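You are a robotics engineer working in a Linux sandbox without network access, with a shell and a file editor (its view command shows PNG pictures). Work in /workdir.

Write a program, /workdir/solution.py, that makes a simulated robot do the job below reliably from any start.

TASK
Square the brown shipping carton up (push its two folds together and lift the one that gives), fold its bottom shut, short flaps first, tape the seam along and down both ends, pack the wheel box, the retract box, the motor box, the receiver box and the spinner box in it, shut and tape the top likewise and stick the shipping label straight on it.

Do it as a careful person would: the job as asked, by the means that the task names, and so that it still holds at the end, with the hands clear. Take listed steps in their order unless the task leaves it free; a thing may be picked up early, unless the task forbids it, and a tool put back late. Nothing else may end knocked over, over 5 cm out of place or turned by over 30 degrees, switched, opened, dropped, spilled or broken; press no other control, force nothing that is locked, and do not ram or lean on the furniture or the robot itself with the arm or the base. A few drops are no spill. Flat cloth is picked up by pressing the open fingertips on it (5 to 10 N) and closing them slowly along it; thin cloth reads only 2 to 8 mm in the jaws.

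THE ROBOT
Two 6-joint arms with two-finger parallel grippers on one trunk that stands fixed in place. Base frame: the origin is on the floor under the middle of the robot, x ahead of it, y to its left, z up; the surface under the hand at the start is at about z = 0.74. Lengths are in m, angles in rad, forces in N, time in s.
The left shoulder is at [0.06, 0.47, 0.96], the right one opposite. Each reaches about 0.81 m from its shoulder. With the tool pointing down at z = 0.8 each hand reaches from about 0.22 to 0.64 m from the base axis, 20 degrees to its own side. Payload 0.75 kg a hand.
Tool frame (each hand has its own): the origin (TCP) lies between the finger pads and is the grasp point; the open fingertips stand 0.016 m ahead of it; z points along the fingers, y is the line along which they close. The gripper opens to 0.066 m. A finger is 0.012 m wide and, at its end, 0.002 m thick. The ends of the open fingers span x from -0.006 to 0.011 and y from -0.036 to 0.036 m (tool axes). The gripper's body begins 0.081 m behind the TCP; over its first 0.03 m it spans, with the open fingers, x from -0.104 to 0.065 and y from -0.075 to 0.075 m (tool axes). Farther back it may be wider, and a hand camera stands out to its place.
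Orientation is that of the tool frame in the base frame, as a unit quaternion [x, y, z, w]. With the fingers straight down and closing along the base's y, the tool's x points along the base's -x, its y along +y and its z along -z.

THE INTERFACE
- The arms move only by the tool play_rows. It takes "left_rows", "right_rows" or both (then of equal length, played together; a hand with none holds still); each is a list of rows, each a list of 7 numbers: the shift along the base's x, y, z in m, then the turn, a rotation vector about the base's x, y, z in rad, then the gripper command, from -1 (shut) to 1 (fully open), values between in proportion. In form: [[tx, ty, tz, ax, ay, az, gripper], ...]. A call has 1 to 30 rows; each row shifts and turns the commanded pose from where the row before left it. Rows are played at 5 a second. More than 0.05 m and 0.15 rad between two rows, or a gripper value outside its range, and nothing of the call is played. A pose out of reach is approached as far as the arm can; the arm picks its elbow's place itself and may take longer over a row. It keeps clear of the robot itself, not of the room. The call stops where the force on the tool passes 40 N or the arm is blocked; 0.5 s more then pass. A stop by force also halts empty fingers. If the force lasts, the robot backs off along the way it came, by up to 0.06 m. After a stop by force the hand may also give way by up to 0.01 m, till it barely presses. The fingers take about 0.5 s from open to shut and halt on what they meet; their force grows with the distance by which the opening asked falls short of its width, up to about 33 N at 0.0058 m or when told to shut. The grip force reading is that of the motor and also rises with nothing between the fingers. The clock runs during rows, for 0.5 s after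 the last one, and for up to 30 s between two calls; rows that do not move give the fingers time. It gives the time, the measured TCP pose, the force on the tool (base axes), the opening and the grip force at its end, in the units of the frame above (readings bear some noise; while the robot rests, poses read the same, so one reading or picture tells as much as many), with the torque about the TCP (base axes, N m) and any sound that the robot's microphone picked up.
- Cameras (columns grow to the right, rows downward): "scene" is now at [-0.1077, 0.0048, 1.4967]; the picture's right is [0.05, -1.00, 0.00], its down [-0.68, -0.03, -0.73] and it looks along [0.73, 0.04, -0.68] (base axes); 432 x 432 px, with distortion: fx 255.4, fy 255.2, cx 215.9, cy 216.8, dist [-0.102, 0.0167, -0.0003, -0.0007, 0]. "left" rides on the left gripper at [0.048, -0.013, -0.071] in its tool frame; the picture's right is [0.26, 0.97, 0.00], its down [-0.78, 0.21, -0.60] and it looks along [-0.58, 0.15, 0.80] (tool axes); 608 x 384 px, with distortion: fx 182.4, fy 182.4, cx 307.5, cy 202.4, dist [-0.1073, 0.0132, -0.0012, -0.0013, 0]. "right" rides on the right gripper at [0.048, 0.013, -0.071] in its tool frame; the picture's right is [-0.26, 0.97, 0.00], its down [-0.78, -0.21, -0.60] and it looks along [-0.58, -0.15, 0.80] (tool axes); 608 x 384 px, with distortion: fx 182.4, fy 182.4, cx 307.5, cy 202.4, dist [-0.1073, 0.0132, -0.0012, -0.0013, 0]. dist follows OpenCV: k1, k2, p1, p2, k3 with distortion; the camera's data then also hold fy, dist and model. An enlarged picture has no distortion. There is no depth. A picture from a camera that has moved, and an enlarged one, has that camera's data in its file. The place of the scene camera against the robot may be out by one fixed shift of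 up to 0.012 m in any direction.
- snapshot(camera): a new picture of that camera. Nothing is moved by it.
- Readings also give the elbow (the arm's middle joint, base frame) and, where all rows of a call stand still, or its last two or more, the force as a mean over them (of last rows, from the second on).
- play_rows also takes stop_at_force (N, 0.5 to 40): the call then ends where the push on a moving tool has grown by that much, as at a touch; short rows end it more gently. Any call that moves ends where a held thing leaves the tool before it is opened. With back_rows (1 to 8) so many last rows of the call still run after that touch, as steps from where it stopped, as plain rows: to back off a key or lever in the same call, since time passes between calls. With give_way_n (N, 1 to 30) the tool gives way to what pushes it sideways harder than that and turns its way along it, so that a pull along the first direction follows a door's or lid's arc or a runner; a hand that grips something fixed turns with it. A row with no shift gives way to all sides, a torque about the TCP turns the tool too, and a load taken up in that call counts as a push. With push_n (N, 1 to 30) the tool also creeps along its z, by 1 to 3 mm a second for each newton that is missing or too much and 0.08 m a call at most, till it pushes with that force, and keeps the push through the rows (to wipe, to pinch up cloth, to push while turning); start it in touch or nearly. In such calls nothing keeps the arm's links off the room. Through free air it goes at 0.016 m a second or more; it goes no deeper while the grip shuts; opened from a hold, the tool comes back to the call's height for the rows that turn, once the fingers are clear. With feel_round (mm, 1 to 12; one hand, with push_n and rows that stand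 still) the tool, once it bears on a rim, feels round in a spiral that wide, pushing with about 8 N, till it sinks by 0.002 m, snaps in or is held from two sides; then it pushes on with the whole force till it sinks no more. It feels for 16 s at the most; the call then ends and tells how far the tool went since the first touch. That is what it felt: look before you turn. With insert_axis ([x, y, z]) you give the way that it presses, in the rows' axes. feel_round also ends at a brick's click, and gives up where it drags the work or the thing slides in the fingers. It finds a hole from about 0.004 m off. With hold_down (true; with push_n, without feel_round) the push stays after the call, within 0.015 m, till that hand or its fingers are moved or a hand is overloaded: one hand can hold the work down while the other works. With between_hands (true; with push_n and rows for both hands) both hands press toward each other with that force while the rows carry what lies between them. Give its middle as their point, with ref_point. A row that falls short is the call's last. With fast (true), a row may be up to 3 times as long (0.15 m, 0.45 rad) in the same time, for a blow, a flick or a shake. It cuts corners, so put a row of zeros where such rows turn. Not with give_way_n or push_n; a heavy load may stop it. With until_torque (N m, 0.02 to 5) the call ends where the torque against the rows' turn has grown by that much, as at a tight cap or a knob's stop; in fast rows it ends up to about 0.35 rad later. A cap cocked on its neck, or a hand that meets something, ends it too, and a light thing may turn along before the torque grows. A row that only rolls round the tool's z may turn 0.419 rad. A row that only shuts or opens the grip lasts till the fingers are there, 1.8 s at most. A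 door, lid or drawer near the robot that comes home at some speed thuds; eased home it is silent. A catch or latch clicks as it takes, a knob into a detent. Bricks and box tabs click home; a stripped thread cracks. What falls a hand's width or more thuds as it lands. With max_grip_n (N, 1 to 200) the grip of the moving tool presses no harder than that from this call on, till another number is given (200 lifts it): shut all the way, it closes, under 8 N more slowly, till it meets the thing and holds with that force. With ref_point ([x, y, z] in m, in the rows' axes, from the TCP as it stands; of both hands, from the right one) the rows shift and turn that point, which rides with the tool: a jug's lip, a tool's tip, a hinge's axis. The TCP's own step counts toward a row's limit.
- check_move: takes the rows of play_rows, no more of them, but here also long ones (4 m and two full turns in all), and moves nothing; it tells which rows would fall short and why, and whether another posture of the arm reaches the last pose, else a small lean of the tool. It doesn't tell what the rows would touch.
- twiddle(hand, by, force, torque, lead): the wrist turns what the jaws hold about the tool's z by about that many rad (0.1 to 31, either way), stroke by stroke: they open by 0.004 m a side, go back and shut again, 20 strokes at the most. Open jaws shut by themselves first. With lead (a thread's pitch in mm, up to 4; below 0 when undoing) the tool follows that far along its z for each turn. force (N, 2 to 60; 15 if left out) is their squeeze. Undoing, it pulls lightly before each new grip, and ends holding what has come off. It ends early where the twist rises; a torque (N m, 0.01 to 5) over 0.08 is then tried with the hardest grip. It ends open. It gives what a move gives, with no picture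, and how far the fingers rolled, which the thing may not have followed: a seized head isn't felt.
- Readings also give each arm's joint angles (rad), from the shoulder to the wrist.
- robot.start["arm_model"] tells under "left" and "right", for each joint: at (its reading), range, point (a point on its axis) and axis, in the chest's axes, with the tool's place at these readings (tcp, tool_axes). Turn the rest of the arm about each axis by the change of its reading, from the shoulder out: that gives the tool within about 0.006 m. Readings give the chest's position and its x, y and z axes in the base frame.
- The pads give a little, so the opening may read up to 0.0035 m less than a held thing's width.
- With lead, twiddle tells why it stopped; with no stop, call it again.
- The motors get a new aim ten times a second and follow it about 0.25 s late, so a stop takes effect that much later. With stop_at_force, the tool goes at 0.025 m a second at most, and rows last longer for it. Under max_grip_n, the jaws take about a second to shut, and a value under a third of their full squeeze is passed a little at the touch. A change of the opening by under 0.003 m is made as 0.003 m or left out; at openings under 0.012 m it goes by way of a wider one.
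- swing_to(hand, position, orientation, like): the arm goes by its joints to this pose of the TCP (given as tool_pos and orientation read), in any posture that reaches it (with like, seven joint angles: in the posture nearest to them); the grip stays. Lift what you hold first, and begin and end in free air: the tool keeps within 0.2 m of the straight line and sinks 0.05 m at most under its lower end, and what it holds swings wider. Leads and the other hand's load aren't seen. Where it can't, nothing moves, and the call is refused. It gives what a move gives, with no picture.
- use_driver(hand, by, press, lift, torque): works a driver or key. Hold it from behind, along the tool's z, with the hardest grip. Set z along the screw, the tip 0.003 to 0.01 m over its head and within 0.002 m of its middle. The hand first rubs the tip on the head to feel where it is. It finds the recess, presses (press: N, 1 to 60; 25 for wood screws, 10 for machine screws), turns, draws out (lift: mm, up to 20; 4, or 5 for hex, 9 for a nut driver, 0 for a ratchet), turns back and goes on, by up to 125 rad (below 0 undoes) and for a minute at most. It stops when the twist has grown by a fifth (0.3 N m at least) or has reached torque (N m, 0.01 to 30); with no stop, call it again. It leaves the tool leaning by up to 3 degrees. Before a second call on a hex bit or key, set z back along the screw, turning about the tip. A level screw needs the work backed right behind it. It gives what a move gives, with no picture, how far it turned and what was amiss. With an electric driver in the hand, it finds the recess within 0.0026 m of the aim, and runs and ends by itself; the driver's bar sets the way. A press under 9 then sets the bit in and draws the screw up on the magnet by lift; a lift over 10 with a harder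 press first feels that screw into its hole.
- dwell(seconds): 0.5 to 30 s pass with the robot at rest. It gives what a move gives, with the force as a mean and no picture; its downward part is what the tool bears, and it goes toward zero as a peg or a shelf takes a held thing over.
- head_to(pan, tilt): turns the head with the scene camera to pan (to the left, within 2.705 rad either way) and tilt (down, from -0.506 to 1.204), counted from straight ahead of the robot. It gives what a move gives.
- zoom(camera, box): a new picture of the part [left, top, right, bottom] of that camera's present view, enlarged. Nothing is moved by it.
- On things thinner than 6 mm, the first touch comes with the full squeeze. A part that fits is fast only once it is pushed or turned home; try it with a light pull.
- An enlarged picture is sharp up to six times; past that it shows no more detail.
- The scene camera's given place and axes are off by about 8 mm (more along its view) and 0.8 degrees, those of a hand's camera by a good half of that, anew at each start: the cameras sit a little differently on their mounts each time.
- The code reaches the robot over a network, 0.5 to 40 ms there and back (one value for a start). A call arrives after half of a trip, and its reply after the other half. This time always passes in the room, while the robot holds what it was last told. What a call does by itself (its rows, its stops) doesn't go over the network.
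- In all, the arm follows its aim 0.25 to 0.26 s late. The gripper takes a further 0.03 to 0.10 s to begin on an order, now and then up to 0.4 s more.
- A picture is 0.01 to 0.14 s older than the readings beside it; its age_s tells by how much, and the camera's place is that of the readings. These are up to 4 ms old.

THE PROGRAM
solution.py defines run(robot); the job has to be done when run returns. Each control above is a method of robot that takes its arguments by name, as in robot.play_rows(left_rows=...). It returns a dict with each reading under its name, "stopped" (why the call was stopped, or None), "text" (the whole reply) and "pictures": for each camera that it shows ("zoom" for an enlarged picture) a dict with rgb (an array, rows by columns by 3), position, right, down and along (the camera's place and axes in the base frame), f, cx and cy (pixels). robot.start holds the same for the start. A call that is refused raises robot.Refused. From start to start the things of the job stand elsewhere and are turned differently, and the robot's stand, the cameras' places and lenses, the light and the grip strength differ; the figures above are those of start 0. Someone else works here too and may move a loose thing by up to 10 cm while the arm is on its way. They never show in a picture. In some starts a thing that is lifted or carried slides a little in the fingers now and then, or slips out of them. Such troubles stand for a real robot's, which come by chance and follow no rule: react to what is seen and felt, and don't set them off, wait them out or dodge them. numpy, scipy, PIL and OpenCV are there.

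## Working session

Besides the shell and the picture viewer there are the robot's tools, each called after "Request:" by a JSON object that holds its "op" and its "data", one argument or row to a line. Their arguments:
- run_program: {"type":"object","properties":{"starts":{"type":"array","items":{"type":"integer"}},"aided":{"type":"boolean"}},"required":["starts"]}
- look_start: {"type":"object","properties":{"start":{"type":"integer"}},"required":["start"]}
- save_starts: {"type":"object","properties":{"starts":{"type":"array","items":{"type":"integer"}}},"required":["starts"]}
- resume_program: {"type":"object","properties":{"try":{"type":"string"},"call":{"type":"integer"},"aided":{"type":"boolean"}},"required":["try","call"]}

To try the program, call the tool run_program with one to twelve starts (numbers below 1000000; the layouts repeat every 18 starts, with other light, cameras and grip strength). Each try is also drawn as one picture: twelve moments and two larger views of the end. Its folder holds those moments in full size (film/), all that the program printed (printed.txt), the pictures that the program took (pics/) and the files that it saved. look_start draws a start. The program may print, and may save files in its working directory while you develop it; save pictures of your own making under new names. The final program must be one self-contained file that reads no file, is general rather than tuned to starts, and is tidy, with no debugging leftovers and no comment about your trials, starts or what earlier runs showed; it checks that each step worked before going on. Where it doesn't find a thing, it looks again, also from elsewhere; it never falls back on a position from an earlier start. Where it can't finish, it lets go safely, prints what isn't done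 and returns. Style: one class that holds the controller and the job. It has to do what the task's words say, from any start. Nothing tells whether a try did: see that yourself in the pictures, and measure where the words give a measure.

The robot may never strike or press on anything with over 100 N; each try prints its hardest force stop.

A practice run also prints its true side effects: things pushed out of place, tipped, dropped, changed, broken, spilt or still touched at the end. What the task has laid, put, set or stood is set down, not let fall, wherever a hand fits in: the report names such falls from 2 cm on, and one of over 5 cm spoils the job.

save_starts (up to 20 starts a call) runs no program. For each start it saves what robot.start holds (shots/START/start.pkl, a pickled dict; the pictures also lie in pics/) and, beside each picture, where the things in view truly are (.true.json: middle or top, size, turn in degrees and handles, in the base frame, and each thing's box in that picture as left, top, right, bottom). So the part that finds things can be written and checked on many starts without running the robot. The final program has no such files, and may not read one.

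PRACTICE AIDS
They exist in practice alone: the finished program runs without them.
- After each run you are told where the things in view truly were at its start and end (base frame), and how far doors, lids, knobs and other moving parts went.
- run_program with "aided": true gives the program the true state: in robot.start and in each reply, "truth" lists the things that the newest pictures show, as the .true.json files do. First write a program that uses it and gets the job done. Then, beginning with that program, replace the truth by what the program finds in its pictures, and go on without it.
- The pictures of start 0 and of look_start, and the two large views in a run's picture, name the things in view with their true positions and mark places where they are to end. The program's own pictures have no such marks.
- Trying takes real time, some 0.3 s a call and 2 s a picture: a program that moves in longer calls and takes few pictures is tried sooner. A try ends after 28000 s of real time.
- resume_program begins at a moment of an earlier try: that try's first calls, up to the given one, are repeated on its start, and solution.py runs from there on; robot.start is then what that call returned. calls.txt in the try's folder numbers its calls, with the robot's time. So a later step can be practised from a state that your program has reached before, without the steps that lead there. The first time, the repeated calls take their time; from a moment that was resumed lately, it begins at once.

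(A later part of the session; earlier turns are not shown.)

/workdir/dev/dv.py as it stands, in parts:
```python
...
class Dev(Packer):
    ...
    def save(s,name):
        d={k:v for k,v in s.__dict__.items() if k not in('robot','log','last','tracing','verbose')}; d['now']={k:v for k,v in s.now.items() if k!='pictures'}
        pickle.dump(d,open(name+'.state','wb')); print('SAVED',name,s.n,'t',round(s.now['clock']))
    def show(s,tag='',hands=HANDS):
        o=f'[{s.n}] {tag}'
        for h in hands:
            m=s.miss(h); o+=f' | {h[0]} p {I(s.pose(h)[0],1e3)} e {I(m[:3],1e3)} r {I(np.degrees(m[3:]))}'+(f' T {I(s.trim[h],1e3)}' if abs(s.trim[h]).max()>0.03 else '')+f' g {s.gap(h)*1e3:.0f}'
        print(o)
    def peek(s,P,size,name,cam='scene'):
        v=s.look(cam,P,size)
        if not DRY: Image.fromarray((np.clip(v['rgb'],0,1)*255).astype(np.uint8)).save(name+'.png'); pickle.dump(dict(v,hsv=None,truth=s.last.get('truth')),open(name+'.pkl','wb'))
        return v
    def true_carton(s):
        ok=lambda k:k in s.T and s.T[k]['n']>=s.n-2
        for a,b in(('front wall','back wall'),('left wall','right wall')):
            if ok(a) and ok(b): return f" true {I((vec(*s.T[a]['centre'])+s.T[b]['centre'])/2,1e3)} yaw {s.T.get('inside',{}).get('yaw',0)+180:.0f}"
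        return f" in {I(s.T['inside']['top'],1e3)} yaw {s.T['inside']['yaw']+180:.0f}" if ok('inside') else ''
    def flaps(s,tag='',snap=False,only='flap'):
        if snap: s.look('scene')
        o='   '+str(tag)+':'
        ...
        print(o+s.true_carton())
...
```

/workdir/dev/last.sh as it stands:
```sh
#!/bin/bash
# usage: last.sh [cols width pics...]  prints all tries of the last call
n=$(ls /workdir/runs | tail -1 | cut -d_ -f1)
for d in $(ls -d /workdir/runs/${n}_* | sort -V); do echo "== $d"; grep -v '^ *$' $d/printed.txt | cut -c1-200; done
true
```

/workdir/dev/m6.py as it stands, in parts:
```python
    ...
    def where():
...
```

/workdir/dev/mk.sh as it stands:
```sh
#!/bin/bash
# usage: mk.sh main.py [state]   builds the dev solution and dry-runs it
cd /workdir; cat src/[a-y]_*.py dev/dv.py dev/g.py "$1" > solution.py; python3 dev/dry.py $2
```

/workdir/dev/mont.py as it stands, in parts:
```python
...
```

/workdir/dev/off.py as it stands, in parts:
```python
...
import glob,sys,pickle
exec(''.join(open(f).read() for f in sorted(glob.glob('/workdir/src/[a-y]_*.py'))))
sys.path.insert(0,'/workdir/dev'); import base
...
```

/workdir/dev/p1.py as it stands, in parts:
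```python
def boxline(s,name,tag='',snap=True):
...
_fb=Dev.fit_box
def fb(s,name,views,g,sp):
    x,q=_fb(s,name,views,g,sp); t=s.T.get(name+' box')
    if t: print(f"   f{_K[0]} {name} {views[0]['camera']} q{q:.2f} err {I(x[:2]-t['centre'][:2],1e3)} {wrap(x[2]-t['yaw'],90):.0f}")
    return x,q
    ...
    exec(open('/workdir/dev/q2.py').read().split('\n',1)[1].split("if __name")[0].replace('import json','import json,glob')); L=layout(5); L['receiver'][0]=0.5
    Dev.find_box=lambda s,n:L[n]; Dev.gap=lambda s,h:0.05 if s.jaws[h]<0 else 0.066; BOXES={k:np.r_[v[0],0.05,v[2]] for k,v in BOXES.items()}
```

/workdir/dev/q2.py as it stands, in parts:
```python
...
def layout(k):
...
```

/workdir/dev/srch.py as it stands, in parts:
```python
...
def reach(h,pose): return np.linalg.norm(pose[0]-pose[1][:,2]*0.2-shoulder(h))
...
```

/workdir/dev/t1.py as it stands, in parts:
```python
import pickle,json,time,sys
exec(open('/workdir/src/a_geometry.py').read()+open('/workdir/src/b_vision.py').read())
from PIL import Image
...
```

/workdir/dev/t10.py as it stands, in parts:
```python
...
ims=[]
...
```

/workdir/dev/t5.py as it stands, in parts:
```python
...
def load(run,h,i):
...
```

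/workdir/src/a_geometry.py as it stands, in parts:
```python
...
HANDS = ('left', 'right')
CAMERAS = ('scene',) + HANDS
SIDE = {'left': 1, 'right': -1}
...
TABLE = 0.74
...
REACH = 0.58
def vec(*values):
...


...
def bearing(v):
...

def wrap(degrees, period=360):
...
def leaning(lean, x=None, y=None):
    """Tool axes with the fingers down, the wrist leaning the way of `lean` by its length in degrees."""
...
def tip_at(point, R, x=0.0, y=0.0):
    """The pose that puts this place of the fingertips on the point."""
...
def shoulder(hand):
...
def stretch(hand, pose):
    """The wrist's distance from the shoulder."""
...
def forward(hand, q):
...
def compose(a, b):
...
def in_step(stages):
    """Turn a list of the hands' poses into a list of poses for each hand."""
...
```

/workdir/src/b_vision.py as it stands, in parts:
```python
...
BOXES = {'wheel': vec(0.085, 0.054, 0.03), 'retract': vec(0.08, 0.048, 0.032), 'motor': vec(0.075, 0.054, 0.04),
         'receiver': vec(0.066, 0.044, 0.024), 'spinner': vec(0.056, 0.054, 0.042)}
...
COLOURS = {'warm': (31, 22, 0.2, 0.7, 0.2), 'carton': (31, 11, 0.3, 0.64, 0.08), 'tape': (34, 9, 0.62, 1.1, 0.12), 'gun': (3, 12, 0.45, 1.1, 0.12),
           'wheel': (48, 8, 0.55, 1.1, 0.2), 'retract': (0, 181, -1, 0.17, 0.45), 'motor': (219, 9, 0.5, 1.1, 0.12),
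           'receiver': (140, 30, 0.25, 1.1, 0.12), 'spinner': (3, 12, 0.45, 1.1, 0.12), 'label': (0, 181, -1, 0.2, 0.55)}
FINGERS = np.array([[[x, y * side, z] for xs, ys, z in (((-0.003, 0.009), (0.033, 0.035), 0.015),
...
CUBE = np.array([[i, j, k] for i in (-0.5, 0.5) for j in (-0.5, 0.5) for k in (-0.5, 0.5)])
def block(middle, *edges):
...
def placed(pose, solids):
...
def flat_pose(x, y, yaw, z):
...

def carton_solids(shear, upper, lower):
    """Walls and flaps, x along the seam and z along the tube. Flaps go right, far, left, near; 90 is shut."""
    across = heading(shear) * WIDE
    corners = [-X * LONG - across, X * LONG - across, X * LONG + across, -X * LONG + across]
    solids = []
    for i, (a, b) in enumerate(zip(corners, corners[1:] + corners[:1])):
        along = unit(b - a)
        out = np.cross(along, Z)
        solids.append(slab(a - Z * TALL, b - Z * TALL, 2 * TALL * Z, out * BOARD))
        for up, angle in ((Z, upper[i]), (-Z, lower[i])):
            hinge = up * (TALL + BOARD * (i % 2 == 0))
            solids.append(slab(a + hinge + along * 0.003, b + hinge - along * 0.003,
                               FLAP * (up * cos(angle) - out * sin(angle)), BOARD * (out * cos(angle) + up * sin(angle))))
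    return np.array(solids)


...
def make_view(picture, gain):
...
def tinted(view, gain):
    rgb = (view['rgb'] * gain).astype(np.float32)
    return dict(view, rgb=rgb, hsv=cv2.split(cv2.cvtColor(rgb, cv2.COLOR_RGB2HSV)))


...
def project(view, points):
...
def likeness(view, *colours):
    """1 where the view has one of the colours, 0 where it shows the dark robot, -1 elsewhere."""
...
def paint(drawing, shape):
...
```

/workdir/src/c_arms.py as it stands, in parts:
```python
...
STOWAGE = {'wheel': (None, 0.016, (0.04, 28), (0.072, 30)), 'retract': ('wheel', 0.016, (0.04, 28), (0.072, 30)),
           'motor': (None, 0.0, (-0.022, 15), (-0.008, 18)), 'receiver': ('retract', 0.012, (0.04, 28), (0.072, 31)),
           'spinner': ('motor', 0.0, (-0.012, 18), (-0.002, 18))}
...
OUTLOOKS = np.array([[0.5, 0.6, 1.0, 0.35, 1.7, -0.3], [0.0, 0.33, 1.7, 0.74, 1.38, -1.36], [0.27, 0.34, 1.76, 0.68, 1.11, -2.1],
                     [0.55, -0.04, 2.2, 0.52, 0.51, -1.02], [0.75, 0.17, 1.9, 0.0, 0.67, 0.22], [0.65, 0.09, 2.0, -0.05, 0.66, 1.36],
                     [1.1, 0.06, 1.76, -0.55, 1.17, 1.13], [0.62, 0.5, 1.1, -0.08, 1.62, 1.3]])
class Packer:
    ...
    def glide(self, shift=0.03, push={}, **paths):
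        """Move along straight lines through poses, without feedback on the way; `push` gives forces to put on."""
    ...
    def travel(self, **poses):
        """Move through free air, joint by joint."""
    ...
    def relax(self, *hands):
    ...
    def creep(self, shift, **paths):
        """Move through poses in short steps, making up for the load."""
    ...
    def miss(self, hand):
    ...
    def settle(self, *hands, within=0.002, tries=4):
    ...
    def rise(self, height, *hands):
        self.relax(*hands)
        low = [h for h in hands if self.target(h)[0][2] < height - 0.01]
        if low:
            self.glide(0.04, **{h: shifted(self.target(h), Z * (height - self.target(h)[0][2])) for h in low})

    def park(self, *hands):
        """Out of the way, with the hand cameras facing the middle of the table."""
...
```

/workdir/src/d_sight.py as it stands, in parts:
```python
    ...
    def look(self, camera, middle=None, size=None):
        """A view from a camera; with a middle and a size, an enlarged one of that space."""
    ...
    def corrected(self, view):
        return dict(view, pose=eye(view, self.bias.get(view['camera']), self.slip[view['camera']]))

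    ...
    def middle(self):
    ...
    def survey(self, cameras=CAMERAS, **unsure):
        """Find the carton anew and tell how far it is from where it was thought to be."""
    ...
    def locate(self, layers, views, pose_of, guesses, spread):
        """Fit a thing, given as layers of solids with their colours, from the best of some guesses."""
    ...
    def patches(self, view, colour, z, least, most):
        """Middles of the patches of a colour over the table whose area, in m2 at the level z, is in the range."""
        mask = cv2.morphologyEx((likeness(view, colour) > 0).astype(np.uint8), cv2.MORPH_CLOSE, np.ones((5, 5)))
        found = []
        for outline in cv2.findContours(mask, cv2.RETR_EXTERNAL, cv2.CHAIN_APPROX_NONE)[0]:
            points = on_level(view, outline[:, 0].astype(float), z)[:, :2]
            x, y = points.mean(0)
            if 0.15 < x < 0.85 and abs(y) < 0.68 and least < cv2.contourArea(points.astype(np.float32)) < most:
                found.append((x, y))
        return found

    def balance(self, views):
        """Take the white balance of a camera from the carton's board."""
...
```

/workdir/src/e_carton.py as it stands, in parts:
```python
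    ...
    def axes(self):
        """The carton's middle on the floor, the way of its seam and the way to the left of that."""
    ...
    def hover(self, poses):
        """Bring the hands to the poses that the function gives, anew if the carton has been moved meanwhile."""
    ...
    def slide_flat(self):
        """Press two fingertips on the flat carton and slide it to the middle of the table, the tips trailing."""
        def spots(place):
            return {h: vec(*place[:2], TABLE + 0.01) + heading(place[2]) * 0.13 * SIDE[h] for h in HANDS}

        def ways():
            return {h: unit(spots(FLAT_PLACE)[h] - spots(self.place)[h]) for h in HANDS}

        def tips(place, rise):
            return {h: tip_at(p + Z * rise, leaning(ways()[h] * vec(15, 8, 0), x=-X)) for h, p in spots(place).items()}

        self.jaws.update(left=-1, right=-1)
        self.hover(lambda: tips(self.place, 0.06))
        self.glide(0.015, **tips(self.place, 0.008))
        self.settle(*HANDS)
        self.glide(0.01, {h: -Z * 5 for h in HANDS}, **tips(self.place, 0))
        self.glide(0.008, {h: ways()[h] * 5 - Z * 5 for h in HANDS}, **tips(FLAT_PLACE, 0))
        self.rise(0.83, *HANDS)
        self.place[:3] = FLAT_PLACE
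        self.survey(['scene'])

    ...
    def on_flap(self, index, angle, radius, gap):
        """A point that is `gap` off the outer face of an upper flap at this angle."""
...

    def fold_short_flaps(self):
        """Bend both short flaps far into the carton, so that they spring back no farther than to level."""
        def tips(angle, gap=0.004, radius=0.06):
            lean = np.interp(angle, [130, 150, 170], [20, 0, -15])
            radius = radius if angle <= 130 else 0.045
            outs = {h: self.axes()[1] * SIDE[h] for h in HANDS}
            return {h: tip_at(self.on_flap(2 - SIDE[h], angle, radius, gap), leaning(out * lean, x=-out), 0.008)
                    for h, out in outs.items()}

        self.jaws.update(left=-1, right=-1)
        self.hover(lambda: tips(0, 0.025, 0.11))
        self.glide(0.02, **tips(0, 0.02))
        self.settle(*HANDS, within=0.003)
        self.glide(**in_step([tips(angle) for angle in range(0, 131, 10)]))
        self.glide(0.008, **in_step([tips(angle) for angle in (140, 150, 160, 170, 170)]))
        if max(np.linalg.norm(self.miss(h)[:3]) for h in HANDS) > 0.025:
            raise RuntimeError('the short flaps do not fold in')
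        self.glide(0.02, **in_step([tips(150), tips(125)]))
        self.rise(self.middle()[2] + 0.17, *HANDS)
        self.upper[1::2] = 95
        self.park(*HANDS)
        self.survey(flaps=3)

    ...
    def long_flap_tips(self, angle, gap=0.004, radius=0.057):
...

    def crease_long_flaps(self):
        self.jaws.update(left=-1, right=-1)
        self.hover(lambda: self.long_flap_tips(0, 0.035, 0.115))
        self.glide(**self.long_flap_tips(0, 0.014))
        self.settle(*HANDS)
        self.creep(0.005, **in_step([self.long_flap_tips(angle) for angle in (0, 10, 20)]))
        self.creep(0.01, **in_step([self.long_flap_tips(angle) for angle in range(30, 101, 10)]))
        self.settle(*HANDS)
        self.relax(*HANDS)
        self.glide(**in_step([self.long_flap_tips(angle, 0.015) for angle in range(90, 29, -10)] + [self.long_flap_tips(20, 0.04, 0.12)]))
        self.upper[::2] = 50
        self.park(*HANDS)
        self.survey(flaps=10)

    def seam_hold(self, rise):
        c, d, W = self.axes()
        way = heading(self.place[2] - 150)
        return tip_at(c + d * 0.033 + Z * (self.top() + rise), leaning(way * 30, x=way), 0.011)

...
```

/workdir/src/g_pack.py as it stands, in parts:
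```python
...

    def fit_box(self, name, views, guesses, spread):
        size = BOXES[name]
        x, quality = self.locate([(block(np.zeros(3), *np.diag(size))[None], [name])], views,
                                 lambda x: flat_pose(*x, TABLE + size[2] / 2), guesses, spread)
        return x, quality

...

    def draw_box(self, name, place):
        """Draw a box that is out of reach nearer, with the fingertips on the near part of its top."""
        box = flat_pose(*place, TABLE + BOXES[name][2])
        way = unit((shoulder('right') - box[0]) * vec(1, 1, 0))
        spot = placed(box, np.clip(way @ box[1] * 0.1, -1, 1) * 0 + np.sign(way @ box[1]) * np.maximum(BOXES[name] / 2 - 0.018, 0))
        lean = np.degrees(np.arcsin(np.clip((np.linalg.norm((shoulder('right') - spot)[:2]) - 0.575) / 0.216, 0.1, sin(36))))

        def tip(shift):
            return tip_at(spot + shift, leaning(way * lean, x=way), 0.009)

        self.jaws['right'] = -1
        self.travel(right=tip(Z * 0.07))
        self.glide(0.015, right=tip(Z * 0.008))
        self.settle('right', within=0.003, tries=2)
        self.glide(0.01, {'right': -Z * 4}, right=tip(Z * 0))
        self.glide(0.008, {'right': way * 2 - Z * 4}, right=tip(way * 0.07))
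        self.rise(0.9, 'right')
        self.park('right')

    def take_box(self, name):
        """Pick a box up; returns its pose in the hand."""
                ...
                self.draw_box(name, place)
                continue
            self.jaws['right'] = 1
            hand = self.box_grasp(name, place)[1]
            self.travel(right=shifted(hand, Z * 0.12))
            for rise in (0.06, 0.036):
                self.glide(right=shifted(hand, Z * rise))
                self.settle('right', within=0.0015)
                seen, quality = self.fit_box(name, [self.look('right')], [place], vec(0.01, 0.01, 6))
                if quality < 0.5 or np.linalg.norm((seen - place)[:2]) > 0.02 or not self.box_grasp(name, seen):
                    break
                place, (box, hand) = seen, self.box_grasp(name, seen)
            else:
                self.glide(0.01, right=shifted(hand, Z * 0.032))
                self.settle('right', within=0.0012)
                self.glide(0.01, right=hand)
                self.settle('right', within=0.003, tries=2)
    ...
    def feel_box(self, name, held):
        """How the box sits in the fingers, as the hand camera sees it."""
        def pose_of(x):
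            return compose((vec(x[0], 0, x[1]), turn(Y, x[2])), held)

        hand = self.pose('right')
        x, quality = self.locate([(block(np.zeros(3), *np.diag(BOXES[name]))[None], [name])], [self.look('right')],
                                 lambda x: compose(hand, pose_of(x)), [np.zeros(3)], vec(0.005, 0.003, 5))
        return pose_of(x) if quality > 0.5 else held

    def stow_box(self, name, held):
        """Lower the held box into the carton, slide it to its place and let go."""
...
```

Request:
{"op": "resume_program", "data": {
  "try": "058_start5",
  "call": 301,
  "aided": true
}}

```text
start 5: the program ran to its end; ended at 540 s after 210 calls; force stops 0; side effects: none; picture: runs/062_start5/film.png
truly, at the start (base frame, m): wheel box middle [0.549, -0.226, 0.755], turned 5.0 degrees; brown shipping carton inside top [0.39, 0.105, 0.828], turned -90.0 degrees; retract box middle [0.455, -0.412, 0.756], turned -5.0 degrees; motor box middle [0.296, -0.28, 0.76], turned 18.0 degrees; receiver box middle [0.636, -0.187, 0.752], turned 76.0 degrees; spinner box middle [0.356, -0.363, 0.761], turned -173.0 degrees; shipping label middle [0.52, 0.465, 0.815], turned -90.0 degrees; brown shipping carton left wall middle [0.435, 0.14, 0.749], turned to 2.0 degrees (shut 90.0, open 0.0); brown shipping carton left bottom flap middle [0.345, 0.14, 0.749], turned to 0.0 degrees (shut 90.0, open 0.0); brown shipping carton front bottom flap middle [0.341, 0.105, 0.742], turned to 0.0 degrees (shut 90.0, open 0.0); brown shipping carton left top flap middle [0.525, 0.14, 0.749], turned to 0.0 degrees (shut 90.0, open 0.0); red tape gun middle [0.454, 0.33, 0.769], turned 0.0 degrees; brown shipping carton back bottom flap middle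 [0.341, -0.065, 0.752], turned to 0.0 degrees (shut 90.0, open 0.0); brown shipping carton back wall middle [0.435, -0.065, 0.752], turned to 178.0 degrees (shut 90.0, open 0.0); brown shipping carton back top flap middle [0.529, -0.065, 0.752], turned to 0.0 degrees (shut 90.0, open 0.0); label feeder middle [0.546, 0.465, 0.777], turned -90.0 degrees
truly, at the end (base frame, m): brown shipping carton middle [0.429, -0.006, 0.792], turned -140.0 degrees; wheel box middle [0.435, 0.105, 0.766], turned 39.0 degrees; brown shipping carton inside top [0.372, 0.062, 0.753], turned -140.0 degrees; retract box middle [0.434, 0.102, 0.797], turned 39.0 degrees; motor box middle [0.369, 0.056, 0.768], turned 39.0 degrees; receiver box middle [0.636, -0.187, 0.752], turned 76.0 degrees; spinner box middle [0.356, -0.363, 0.761], turned -173.0 degrees; shipping label middle [0.52, 0.465, 0.815], turned -90.0 degrees; brown shipping carton back top flap middle [0.31, 0.134, 0.893], turned to -21.6 degrees (shut 90.0, open 0.0); brown shipping carton left top flap middle [0.47, 0.136, 0.887], turned to -1.1 degrees (shut 90.0, open 0.0); red tape gun middle [0.459, 0.331, 0.769], turned 1.0 degrees; brown shipping carton back wall middle [0.317, 0.126, 0.802], turned to 90.4 degrees (shut 90.0, open 0.0); label feeder middle [0.546, 0.465, 0.777], turned -90.0 degrees; brown shipping carton left wall middle [0.466, 0.139, 0.797], turned to 89.6 degrees (shut 90.0, open 0.0); brown shipping carton right top flap middle [0.283, -0.022, 0.887], turned to 0.6 degrees (shut 90.0, open 0.0); brown shipping carton front top flap middle [0.439, -0.017, 0.884], turned to -13.4 degrees (shut 90.0, open 0.0)
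truly, parts that move: brown shipping carton left wall turns from 90 (shut) to 0 (open) degrees: 2 at the start, 2 to 89.6 on the way, 89.6 at the end; brown shipping carton left bottom flap turns from 90 (shut) to 0 (open) degrees: 0 at the start, 0 to 89.6 on the way, 89.6 at the end; brown shipping carton front bottom flap turns from 90 (shut) to 0 (open) degrees: 0 at the start, 0 to 86.9 on the way, 86.9 at the end; brown shipping carton left top flap turns from 90 (shut) to 0 (open) degrees: 0 at the start, -1.1 to 0 on the way, -1.1 at the end; brown shipping carton back bottom flap turns from 90 (shut) to 0 (open) degrees: 0 at the start, 0 to 86.8 on the way, 86.8 at the end; brown shipping carton back wall turns from 90 (shut) to 0 (open) degrees: 178 at the start, 90.4 to 178 on the way, 90.4 at the end; brown shipping carton back top flap turns from 90 (shut) to 0 (open) degrees: 0 at the start, -49.2 to 0 on the way, -21.6 at the end; brown shipping carton right top flap turns from 90 (shut) to 0 (open) degrees: 0.6 at the start, 0.6 to 0.6 on the way, 0.6 at the end
```

```bash
cd /workdir; dev/last.sh; python3 dev/mont.py 3 450 runs/062_start5/in_{wheel,retract,motor}.png runs/062_start5/fit00{1,3,4}.jpg
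```

```text
== /workdir/runs/062_start5
   [304] f1 see3 q0.83 372,63,40,90 u -1,-3,5,2: kbf=87 fbf=87 lbf=90 lw=90 rbf=90 in 372,63,753 yaw 40
   [306] f2 see1 q0.92 371,65,40,90 u -3,-2,6,2: kbf=87 fbf=87 lbf=90 lw=90 rbf=90 true 373,61,797 yaw 40
   [317] f3 see3 q0.87 375,63,40,91 u -14,-1,-21,3: kbf=87 ktf=-22 fbf=87 ftf=-13 lbf=90 lw=90 rbf=90 in 372,62,753 yaw 40
SAVED flared 317 t 365
   f4 wheel scene q0.99 err -6,7 -1
   f5 wheel right q0.88 err -4,5 1
   f6 wheel right q0.65 err -5,4 0
[337] taken wheel 543,-228,880 yaw 6.0 tilt 2 | s,w -59,-331 age 0 g 52 hand 523,-224,891 e -3,2,-9 T 0,0,0,0,0,0
SAVED got_wheel 337 t 382
   [340] f7 see1 q0.71 374,64,39,91 u -16,-1,-18,3: kbf=87 ktf=-22 fbf=87 ftf=-13 lbf=90 lw=90 rbf=90 true 373,61,797 yaw 40
[353] stowed wheel 434,105,766 yaw 39.0 tilt 3 | s,w 73,-5 age 0 g 66 hand 330,-378,1061 e 0,2,1 T 0,0,0,0,0,0
SAVED wheel 353 t 401
   f9 retract right q0.65 err 380,245 5
   f10 retract right q0.15 err -206,108 -28
   f11 retract right q0.80 err -0,6 1
   f12 retract right q0.67 err 14,3 1
   f13 retract right q0.41 err 13,2 1
   f14 retract right q0.67 err 380,247 5
   f15 retract right q0.42 err -182,160 23
   f16 retract right q0.77 err -1,6 1
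   f17 retract right q0.04 err -201,30 44
   f18 retract right q0.69 err 14,2 1
   f19 retract right q0.38 err 13,2 0
   f20 retract right q0.69 err 378,247 5
   f21 retract right q0.12 err -205,108 -30
   f22 retract right q0.79 err -1,6 1
   f23 retract right q0.67 err 14,3 1
   f24 retract right q0.46 err 13,3 1
   f25 retract right q0.67 err 379,245 5
   f26 retract right q0.33 err -188,174 24
   f27 retract right q0.79 err -1,6 1
   f28 retract right q0.03 err -201,23 -43
   f29 retract right q0.72 err 14,2 0
   f30 retract right q0.47 err 12,3 0
   f31 retract right q0.70 err 376,247 5
   f32 retract right q0.12 err -202,107 -22
   f33 retract right q0.82 err -1,6 1
   f34 retract right q0.69 err 15,2 1
   f35 retract right q0.44 err 13,2 0
   f36 retract right q0.67 err 380,249 5
   f37 retract right q0.12 err -207,150 -3
   f38 retract right q0.82 err -1,7 1
   f39 retract right q0.68 err 12,3 1
   f40 retract right q0.52 err 14,3 1
[460] taken retract 449,-411,889 yaw -4.0 tilt 1 | s,w -237,-418 age 0 g 46 hand 448,-407,899 e -5,1,-1 T 0,0,0,0,0,0
SAVED got_retract 460 t 487
   [463] f41 see1 q0.85 373,64,39,90 u -17,-1,-17,2: kbf=87 ktf=-22 fbf=87 ftf=-13 lbf=90 lw=90 rbf=90 true 373,61,797 yaw 40
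[475] stowed retract 424,94,797 yaw 39.0 tilt 3 | s,w 58,-9 age 0 g 66 hand 330,-377,1062 e -0,3,2 T 0,0,0,0,0,0
SAVED retract 475 t 506
   f43 motor scene q1.00 err -1,6 0
   f44 motor right q0.95 err -3,4 0
   f45 motor right q0.56 err -4,3 1
[492] taken motor 293,-282,889 yaw 19.0 tilt 1 | s,w -280,-219 age 0 g 54 hand 289,-278,898 e -3,-0,-2 T 0,0,0,0,0,0
SAVED got_motor 492 t 519
   [495] f46 see1 q0.82 373,65,39,90 u -18,-2,-15,2: kbf=87 ktf=-22 fbf=87 ftf=-13 lbf=90 lw=90 rbf=90 true 373,61,797 yaw 40
[510] stowed motor 369,56,768 yaw 39.0 tilt 6 | s,w -8,-4 age 0 g 66 hand 329,-379,1063 e -1,1,3 T 0,0,0,0,0,0
SAVED motor 510 t 540
```

View /workdir/view/a.png

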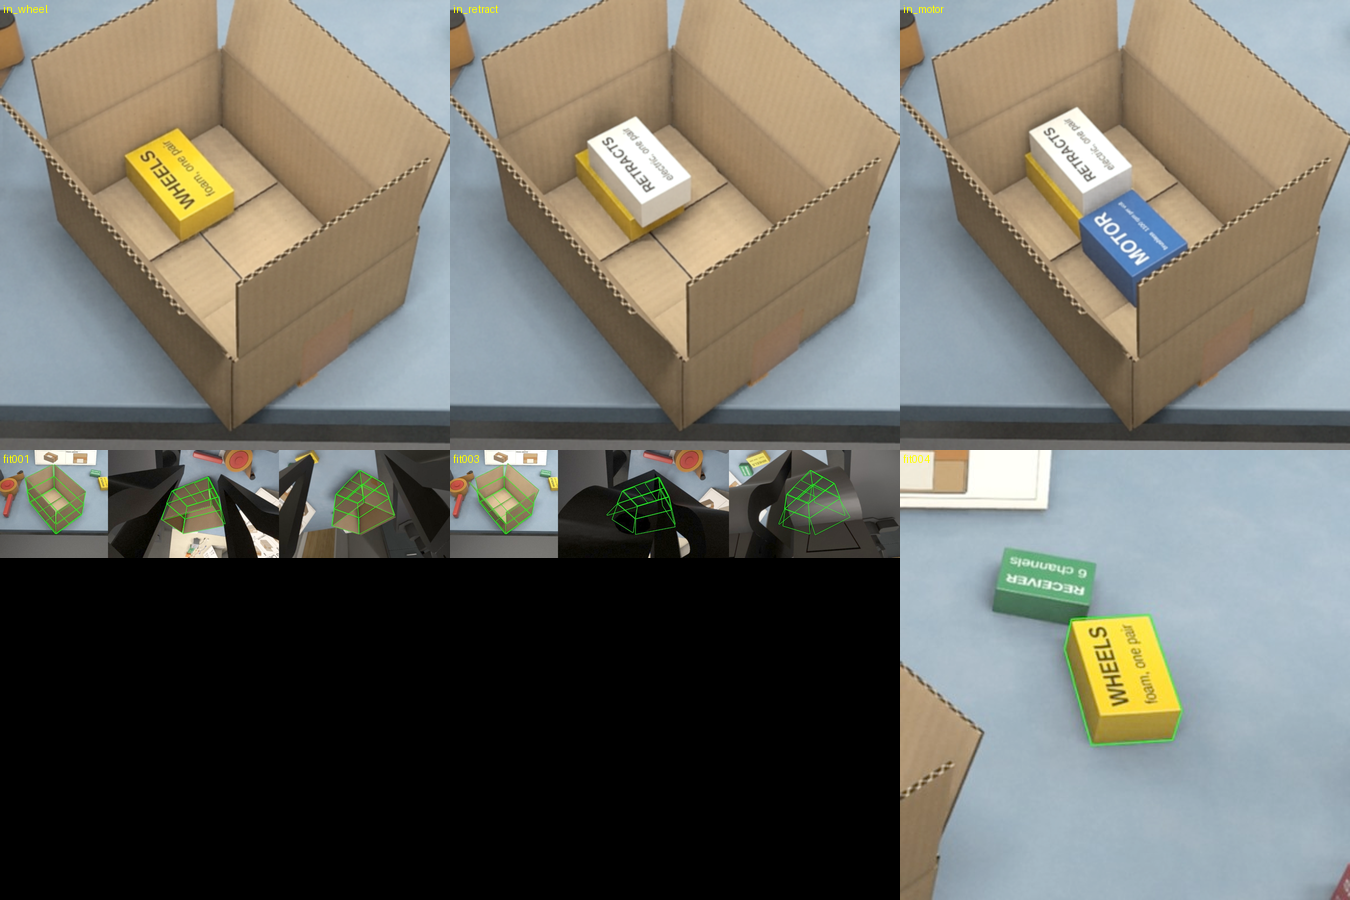

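```bash
cd /workdir; python3 dev/mont.py 3 450 runs/062_start5/fit0{09,11,12,13,44,45}.jpg; python3 - <<'E'
import pickle,numpy as np,cv2
v=pickle.load(open('/workdir/runs/058_start5/a3.pkl','rb')); rgb=v['rgb']; print(rgb.shape); hsv=cv2.cvtColor(rgb,cv2.COLOR_RGB2HSV); k=rgb.shape[0]/500
for n,(x,y) in dict(top=(322,228),side=(340,277),side2=(314,250),table=(280,230),beige=(420,250),sheet=(120,60)).items(): print(n,hsv[int(y*k),int(x*k)].round(2))
E
```

```text
(432, 432, 3)
top [47.41  0.11  0.92]
side [51.23  0.07  0.41]
side2 [7.789e+01 4.000e-02 3.400e-01]
table [204.55   0.22   0.53]
beige [43.79  0.23  0.79]
sheet [40.16  0.12  0.94]
```

View /workdir/view/a.png

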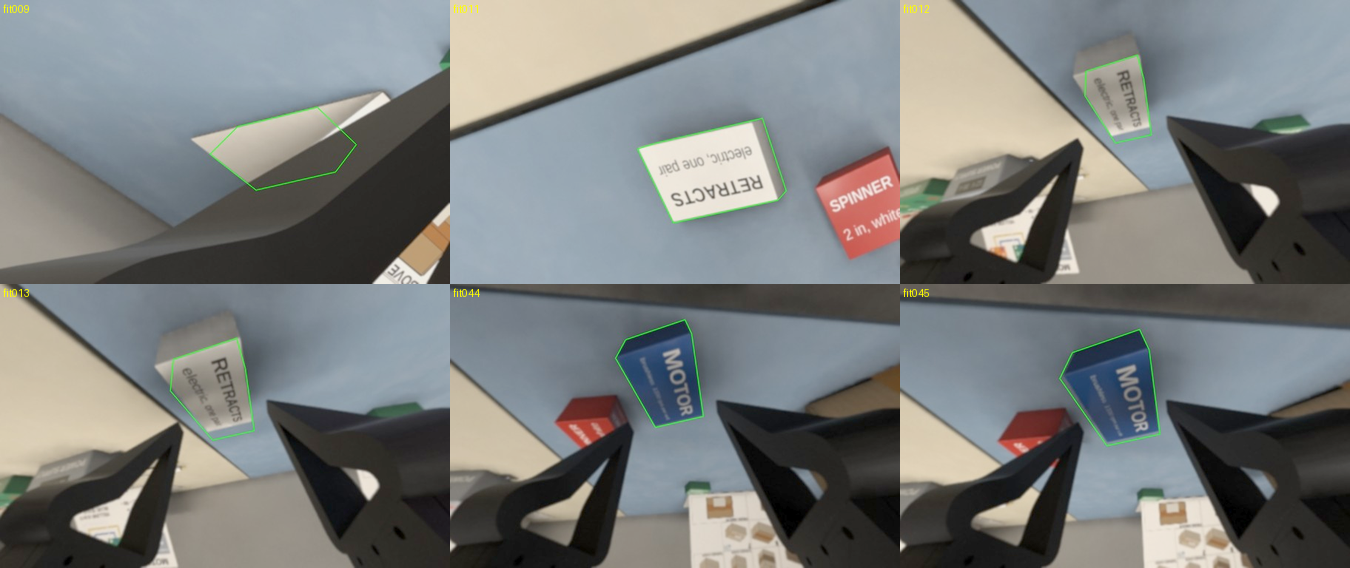

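```bash
cd /workdir; cat > /tmp/c.py <<'E'
exec(open('/workdir/dev/q2.py').read().split("if __name__")[0])
from PIL import Image
rows=[];ims=[]
for k in range(18):
    st=pickle.load(open(f'/workdir/shots/{k}/start.pkl','rb')); s=Packer.__new__(Packer); s.gain={c:np.ones(3) for c in CAMERAS}; s.stance='lying'; s.place=vec(0.42,0.01,90,2); s.upper=s.lower=np.zeros(4)
    v=dict(make_view(st['pictures']['scene'],np.ones(3)),camera='scene'); v=s.balance([v])[0]
    L=layout(k); o=f'{k} g{s.gain["scene"].round(2)}'
    def med(mask): 
        p=np.median(v['rgb'][mask],0); h=cv2.cvtColor(p[None,None].astype(np.float32),cv2.COLOR_RGB2HSV)[0,0]; return f'{h[0]:.0f} {h[1]:.2f} {h[2]:.2f}'
    for n in BOXES:
        top=placed(flat_pose(*L[n],TABLE+BOXES[n][2]),block(np.zeros(3),*np.diag(BOXES[n]*vec(.8,.8,0))))
        m=paint(project(v,top)[None],(432,432))>0
        if n in('retract',): o+=f' | {n[:3]} '+med(m)
    for n,p in (('tab',(0.27,-0.17)),('beige',(0.4,-0.68))):
        m=paint(project(v,block(vec(*p,TABLE),X*0.03,Y*0.03,Z*0))[None],(432,432))>0; o+=f' | {n} '+med(m)
    print(o)
    like=likeness(v,'retract'); im=(np.clip(v['rgb'],0,1)*255).astype(np.uint8); im[like>0]=(255,0,255); ims.append(im[150:330,230:400])
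Image.fromarray(np.vstack([np.hstack(ims[i:i+6]) for i in (0,6,12)])).resize((1360,720)).save('view/a.png')
E
python3 /tmp/c.py
```

```text
0 g[1.15 1.13 1.12] | ret 22 0.12 0.23 | tab 207 0.22 0.52 | beige 39 0.24 0.87
1 g[1.01 1.   1.  ] | ret 41 0.07 0.84 | tab 32 0.48 0.59 | beige 40 0.23 0.82
2 g[0.98 0.97 0.97] | ret 41 0.09 0.80 | tab 206 0.20 0.54 | beige 40 0.24 0.86
3 g[1.06 1.06 1.08] | ret 38 0.09 0.81 | tab 206 0.21 0.51 | beige 40 0.23 0.80
4 g[0.99 0.98 1.  ] | ret 49 0.01 0.81 | tab 208 0.20 0.53 | beige 40 0.23 0.83
5 g[0.89 0.9  0.89] | ret 58 0.05 0.77 | tab 207 0.20 0.51 | beige 40 0.24 0.83
6 g[1.04 1.05 1.06] | ret 204 0.21 0.64 | tab 193 0.12 0.44 | beige 41 0.24 0.87
7 g[0.9  0.89 0.86] | ret 43 0.08 0.73 | tab 196 0.13 0.49 | beige 40 0.24 0.87
8 g[1.01 0.99 1.  ] | ret 48 0.06 0.81 | tab 31 0.45 0.59 | beige 40 0.24 0.86
9 g[1.08 1.05 1.04] | ret 45 0.10 0.89 | tab 205 0.21 0.57 | beige 42 0.24 0.91
10 g[0.88 0.89 0.88] | ret 42 0.08 0.75 | tab 203 0.17 0.54 | beige 40 0.26 0.71
11 g[0.85 0.84 0.81] | ret 54 0.06 0.77 | tab 203 0.18 0.56 | beige 41 0.26 0.75
12 g[1.03 1.01 1.01] | ret 66 0.07 0.66 | tab 33 0.25 0.54 | beige 43 0.16 0.50
13 g[0.8  0.86 0.93] | ret 97 0.04 0.78 | tab 90 0.12 0.41 | beige 37 0.26 0.69
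14 g[0.81 0.81 0.8 ] | ret 338 0.01 0.69 | tab 207 0.17 0.52 | beige 37 0.26 0.69
15 g[1.24 1.34 1.32] | ret 40 0.10 0.92 | tab 206 0.22 0.56 | beige 43 0.23 0.88
16 g[1.08 1.05 1.04] | ret 44 0.10 0.79 | tab 206 0.22 0.56 | beige 40 0.22 0.62
17 g[1.01 0.88 0.81] | ret 31 0.12 0.81 | tab 203 0.19 0.52 | beige 38 0.26 0.83
```

View /workdir/view/a.png

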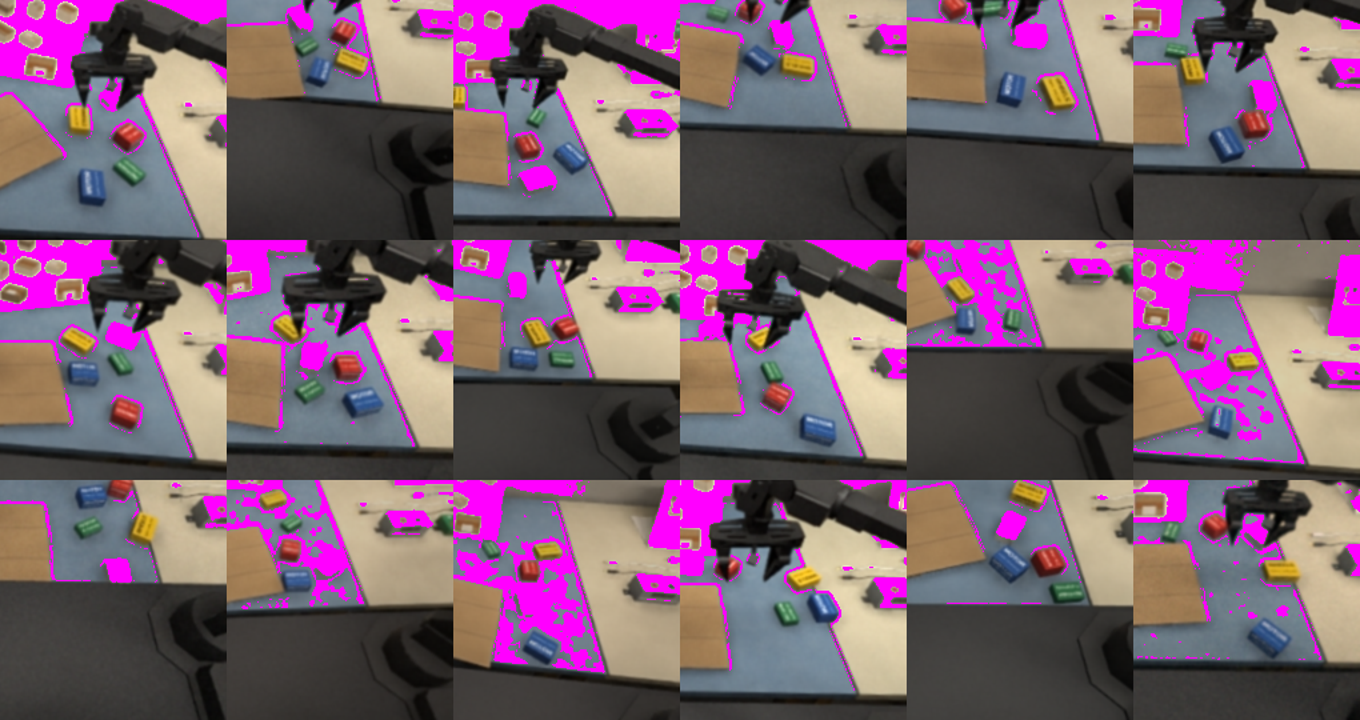

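```bash
cd /workdir; cat > dev/ed.py <<'E'
def sub(f,a,b,n=1):
    p='/workdir/src/'+f+'.py'; s=open(p).read()
    assert s.count(a)>=1,(f,a[:60]); assert n==0 or s.count(a)==n,(f,s.count(a),a[:60])
    open(p,'w').write(s.replace(a,b))
def cut(f,a,b,new):
    p='/workdir/src/'+f+'.py'; s=open(p).read(); i=s.index(a); j=s.index(b,i+1) if b else len(s)
    open(p,'w').write(s[:i]+new+s[j:])
E
python3 - <<'E'
exec(open('/workdir/dev/ed.py').read())
sub('b_vision',"'retract': (0, 181, -1, 0.17, 0.45)","'retract': (40, 100, -1, 0.17, 0.27)")
sub('b_vision',"'label': (0, 181, -1, 0.2, 0.55)","'label': (40, 100, -1, 0.17, 0.55)")
sub('b_vision',"    return dict(view, rgb=rgb, hsv=cv2.split(cv2.cvtColor(rgb, cv2.COLOR_RGB2HSV)))",
"""    h, s, v = cv2.split(cv2.cvtColor(rgb, cv2.COLOR_RGB2HSV))
    return dict(view, rgb=rgb, hsv=(np.where(s < 0.075, 40, h), s, v))""")
sub('d_sight',"        found = []\n        for outline","        mask = cv2.morphologyEx(mask, cv2.MORPH_OPEN, np.ones((3, 3)))\n        found = []\n        for outline")
sub('c_arms',"""        self.relax(*hands)
        poses = {h: (vec(0.33""","""        self.relax(*hands)
        self.jaws.update(dict.fromkeys(hands, 1))
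        poses = {h: (vec(0.33""")
cut('g_pack','    def fit_box','    def draw_box','''    def fit_box(self, name, view, guesses, spread):
        """Place, turn and height of a box's middle."""
        return self.locate(box_layers(name), [view], lambda x: flat_pose(*x), guesses, spread)

    def find_box(self, name):
        """Look for a box on the table, from more and more sides."""
        level, area = TABLE + BOXES[name][2] / 2, BOXES[name][:2].prod()
        for camera, outlook in (('scene', None), ('right', None), ('right', 4), ('right', 0), ('scene', 0)):
            if outlook is not None:
                self.travel(right=forward('right', OUTLOOKS[outlook]))
            found = [(None, 0)]
            for x, y in self.patches(self.look(camera), name, level, 0.4 * area, 4 * area):
                if np.linalg.norm(vec(x, y) - shoulder('right')[:2]) < 0.79:
                    view = self.look(camera, vec(x, y, level), 0.2)
                    guesses = [vec(x, y, yaw, level) for yaw in range(0, 180, 30)]
                    found.append(self.fit_box(name, view, guesses, vec(0.015, 0.015, 12, 0.0001)))
            place, quality = max(found, key=lambda pair: pair[1])
            if quality > 0.6:
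                return place
        raise RuntimeError(f'the {name} box is not found')

    def box_grasp(self, name, place):
        """The box's pose, x towards the shoulder, and the hand's pose on it; None if it is out of reach."""
        size, behind = BOXES[name], STOWAGE[name][1]
        home = bearing(shoulder('right')[:2] - place[:2])
        box = flat_pose(*place[:2], home + wrap(place[2] - home, 90 if size[0] < 0.058 else 180), place[3])
        for lean in range(STOWAGE[name][3][1] - 4, 29):
            hand = compose(box, (vec(behind, 0, max(0.024, size[2] - 0.012) - size[2] / 2), leaning(X * lean, x=X)))
            if stretch('right', hand) < REACH:
                return box, hand
        return None

''')
sub('g_pack',"flat_pose(*place, TABLE + BOXES[name][2])","flat_pose(*place[:3], TABLE + BOXES[name][2])")
sub('g_pack',"np.clip(way @ box[1] * 0.1, -1, 1) * 0 + np.sign(way @ box[1]) * np.maximum(BOXES[name] / 2 - 0.018, 0)","np.sign(way @ box[1]) * (BOXES[name] / 2 - 0.5 * BOXES[name][2] - 0.003)")
sub('g_pack',"self.fit_box(name, [self.look('right')], [place], vec(0.01, 0.01, 6))","self.fit_box(name, self.look('right'), [place], vec(0.01, 0.01, 6, 0.002))")
sub('g_pack',"self.locate([(block(np.zeros(3), *np.diag(BOXES[name]))[None], [name])], [self.look('right')],\n                                 lambda x: compose(hand, pose_of(x)), [np.zeros(3)], vec(0.005, 0.003, 5))","self.locate(box_layers(name), [self.look('right')], lambda x: compose(hand, pose_of(x)),\n                                 [np.zeros(3)], vec(0.005, 0.003, 5))")
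sub('b_vision',"def carton_solids(","def box_layers(name):\n    return [(CUBE[None] * BOXES[name], [name])]\n\n\ndef carton_solids(")
cut('e_carton','    def crease_long_flaps','    def seam_hold','''    def fold_long_flaps(self, *hands):
        def tips(angle, *where):
            return {h: self.long_flap_tips(angle, *where)[h] for h in hands}

        start = min(self.upper[::2].min(), 0)
        self.glide(**tips(start, 0.014))
        self.settle(*hands)
        self.creep(0.005, **in_step([tips(angle) for angle in np.linspace(start, 20, 4)]))
        self.creep(0.01, **in_step([tips(angle) for angle in range(30, 101, 10)]))
        self.settle(*hands)

    def leave_long_flaps(self):
        self.relax(*HANDS)
        way_out = [self.long_flap_tips(angle, 0.015) for angle in range(90, 29, -10)] + [self.long_flap_tips(20, 0.04, 0.12)]
        self.glide(**in_step(way_out))
        self.upper[:] = 48, 90, 48, 90
        self.park(*HANDS)
        self.survey(flaps=10)

    def crease_long_flaps(self):
        self.jaws.update(left=-1, right=-1)
        self.hover(lambda: self.long_flap_tips(0, 0.035, 0.115))
        self.fold_long_flaps(*HANDS)
        self.leave_long_flaps()

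    def fold_top(self):
        """The boxes leave the far short flap no room to be bent in, so it is held down till a long flap lies on it."""
        def far(angle, gap=0.004, radius=0.06):
            c, d, W = self.axes()
            return tip_at(self.on_flap(1, angle, radius, gap) + W * 0.035, leaning(d * 20 + W * 8, x=-W), 0.003)

        def tips(angle, *where):
            return {'left': far(min(angle, 93), *where), 'right': self.short_flap_tips(angle, *where)['right']}

        self.jaws.update(left=-1, right=-1)
        self.hover(lambda: tips(0, 0.025, 0.11))
        self.glide(0.02, **tips(0, 0.02))
        self.settle(*HANDS, within=0.003)
        self.glide(**in_step([tips(angle) for angle in range(0, 101, 10)]))
        self.glide(0.01, {'left': -Z * 8}, left=[far(93)] * 2)
        self.glide(0.008, right=[tips(angle)['right'] for angle in (110, 120, 130, 140, 150, 160, 170, 170)])
        if np.linalg.norm(self.miss('right')[:3]) > 0.025:
            raise RuntimeError('the near short flap does not fold in')
        self.glide(0.02, right=[tips(angle)['right'] for angle in (150, 125)])
        self.rise(self.top() + 0.12, 'right')
        self.travel(right=self.long_flap_tips(self.upper[0], 0.03, 0.115)['right'])
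        self.fold_long_flaps('right')
        self.rise(self.top() + 0.12, 'left')
        self.travel(left=self.long_flap_tips(self.upper[2], 0.03, 0.115)['left'])
        self.fold_long_flaps('left')
        self.leave_long_flaps()

''')
cut('e_carton','    def fold_short_flaps','        self.jaws.update(left=-1','''    def short_flap_tips(self, angle, gap=0.004, radius=0.06):
        lean = np.interp(angle, [130, 150, 170], [20, 0, -15])
        radius = radius if angle <= 130 else 0.045
        outs = {h: self.axes()[1] * SIDE[h] for h in HANDS}
        return {h: tip_at(self.on_flap(2 - SIDE[h], angle, radius, gap), leaning(out * lean, x=-out), 0.008)
                for h, out in outs.items()}

    def fold_short_flaps(self):
        """Bend both short flaps far into the carton, so that they spring back no farther than to level."""
        tips = self.short_flap_tips
''')
E
python3 - <<'E'
s=open('/workdir/dev/p1.py').read()
s=s.replace("def fb(s,name,views,g,sp):\n    x,q=_fb(s,name,views,g,sp)","def fb(s,name,view,g,sp):\n    x,q=_fb(s,name,view,g,sp)").replace("views[0]['camera']","view['camera']").replace("""{wrap(x[2]-t['yaw'],90):.0f}")""","""{wrap(x[2]-t['yaw'],90):.0f} z {(x[3]-t['centre'][2])*1e3:.0f}")""").replace("Dev.find_box=lambda s,n:L[n]","Dev.find_box=lambda s,n:np.r_[L[n],TABLE+BOXES[n][2]/2]")
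open('/workdir/dev/p1.py','w').write(s)
E
cat dev/p1.py - > dev/m7.py <<'E'
def main(robot,S):
    s=Dev(robot,'062_start5/motor'); S.append(s)
    for name in ('receiver','spinner'):
        held=s.take_box(name); boxline(s,name,'taken'); s.save('got_'+name)
        s.stow_box(name,held); boxline(s,name,'stowed'); s.save(name); s.peek(s.middle(),0.35,'in_'+name)
    s.survey(flaps=4); s.save('packed')
    f=s.fold_long_flaps
    def g(*h):
        s.show('pre'); s.flaps('pre',True); s.peek(s.middle(),0.45,'pre_'+h[0]); f(*h); s.show('post'); s.flaps('post',True); s.peek(s.middle(),0.45,'post_'+h[0])
    s.fold_long_flaps=g; s.fold_top(); del s.fold_long_flaps; s.save('folded'); s.peek(s.middle(),0.45,'folded')
E
dev/mk.sh dev/m7.py 062_start5/motor
```

```text
dry ok 625
```

Request:
{"op": "resume_program", "data": {
  "try": "062_start5",
  "call": 510,
  "aided": true
}}

```text
start 5: the program ran to its end; ended at 612 s after 73 calls; force stops 0; side effects: none; picture: runs/063_start5/film.png
truly, at the start (base frame, m): wheel box middle [0.549, -0.226, 0.755], turned 5.0 degrees; brown shipping carton inside top [0.39, 0.105, 0.828], turned -90.0 degrees; retract box middle [0.455, -0.412, 0.756], turned -5.0 degrees; motor box middle [0.296, -0.28, 0.76], turned 18.0 degrees; receiver box middle [0.636, -0.187, 0.752], turned 76.0 degrees; spinner box middle [0.356, -0.363, 0.761], turned -173.0 degrees; shipping label middle [0.52, 0.465, 0.815], turned -90.0 degrees; brown shipping carton left wall middle [0.435, 0.14, 0.749], turned to 2.0 degrees (shut 90.0, open 0.0); brown shipping carton left bottom flap middle [0.345, 0.14, 0.749], turned to 0.0 degrees (shut 90.0, open 0.0); brown shipping carton front bottom flap middle [0.341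, 0.105, 0.742], turned to 0.0 degrees (shut 90.0, open 0.0); brown shipping carton left top flap middle [0.525, 0.14, 0.749], turned to 0.0 degrees (shut 90.0, open 0.0); red tape gun middle [0.454, 0.33, 0.769], turned 0.0 degrees; brown shipping carton back bottom flap middle [0.341, -0.065, 0.752], turned to 0.0 degrees (shut 90.0, open 0.0); brown shipping carton back wall middle [0.435, -0.065, 0.752], turned to 178.0 degrees (shut 90.0, open 0.0); brown shipping carton back top flap middle [0.529, -0.065, 0.752], turned to 0.0 degrees (shut 90.0, open 0.0); label feeder middle [0.546, 0.465, 0.777], turned -90.0 degrees
truly, at the end (base frame, m): brown shipping carton middle [0.429, -0.006, 0.792], turned -140.0 degrees; wheel box middle [0.435, 0.105, 0.766], turned 39.0 degrees; brown shipping carton inside top [0.372, 0.062, 0.753], turned -140.0 degrees; retract box middle [0.434, 0.102, 0.797], turned 39.0 degrees; motor box middle [0.369, 0.056, 0.768], turned 39.0 degrees; receiver box middle [0.636, -0.187, 0.752], turned 76.0 degrees; spinner box middle [0.356, -0.363, 0.761], turned -173.0 degrees; shipping label middle [0.52, 0.465, 0.815], turned -90.0 degrees; brown shipping carton back top flap middle [0.31, 0.134, 0.893], turned to -21.6 degrees (shut 90.0, open 0.0); brown shipping carton left top flap middle [0.47, 0.136, 0.887], turned to -1.1 degrees (shut 90.0, open 0.0); red tape gun middle [0.459, 0.331, 0.769], turned 1.0 degrees; brown shipping carton back wall middle [0.317, 0.126, 0.802], turned to 90.4 degrees (shut 90.0, open 0.0); label feeder middle [0.546, 0.465, 0.777], turned -90.0 degrees; brown shipping carton left wall middle [0.466, 0.139, 0.797], turned to 89.6 degrees (shut 90.0, open 0.0); brown shipping carton right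 top flap middle [0.283, -0.022, 0.887], turned to 0.6 degrees (shut 90.0, open 0.0); brown shipping carton front top flap middle [0.439, -0.017, 0.884], turned to -13.4 degrees (shut 90.0, open 0.0)
truly, parts that move: brown shipping carton left wall turns from 90 (shut) to 0 (open) degrees: 2 at the start, 2 to 89.6 on the way, 89.6 at the end; brown shipping carton left bottom flap turns from 90 (shut) to 0 (open) degrees: 0 at the start, 0 to 89.6 on the way, 89.6 at the end; brown shipping carton front bottom flap turns from 90 (shut) to 0 (open) degrees: 0 at the start, 0 to 86.9 on the way, 86.9 at the end; brown shipping carton left top flap turns from 90 (shut) to 0 (open) degrees: 0 at the start, -1.1 to 0 on the way, -1.1 at the end; brown shipping carton back bottom flap turns from 90 (shut) to 0 (open) degrees: 0 at the start, 0 to 86.8 on the way, 86.8 at the end; brown shipping carton back wall turns from 90 (shut) to 0 (open) degrees: 178 at the start, 90.4 to 178 on the way, 90.4 at the end; brown shipping carton back top flap turns from 90 (shut) to 0 (open) degrees: 0 at the start, -49.2 to 0 on the way, -21.6 at the end; brown shipping carton right top flap turns from 90 (shut) to 0 (open) degrees: 0.6 at the start, 0.6 to 0.6 on the way, 0.6 at the end
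```

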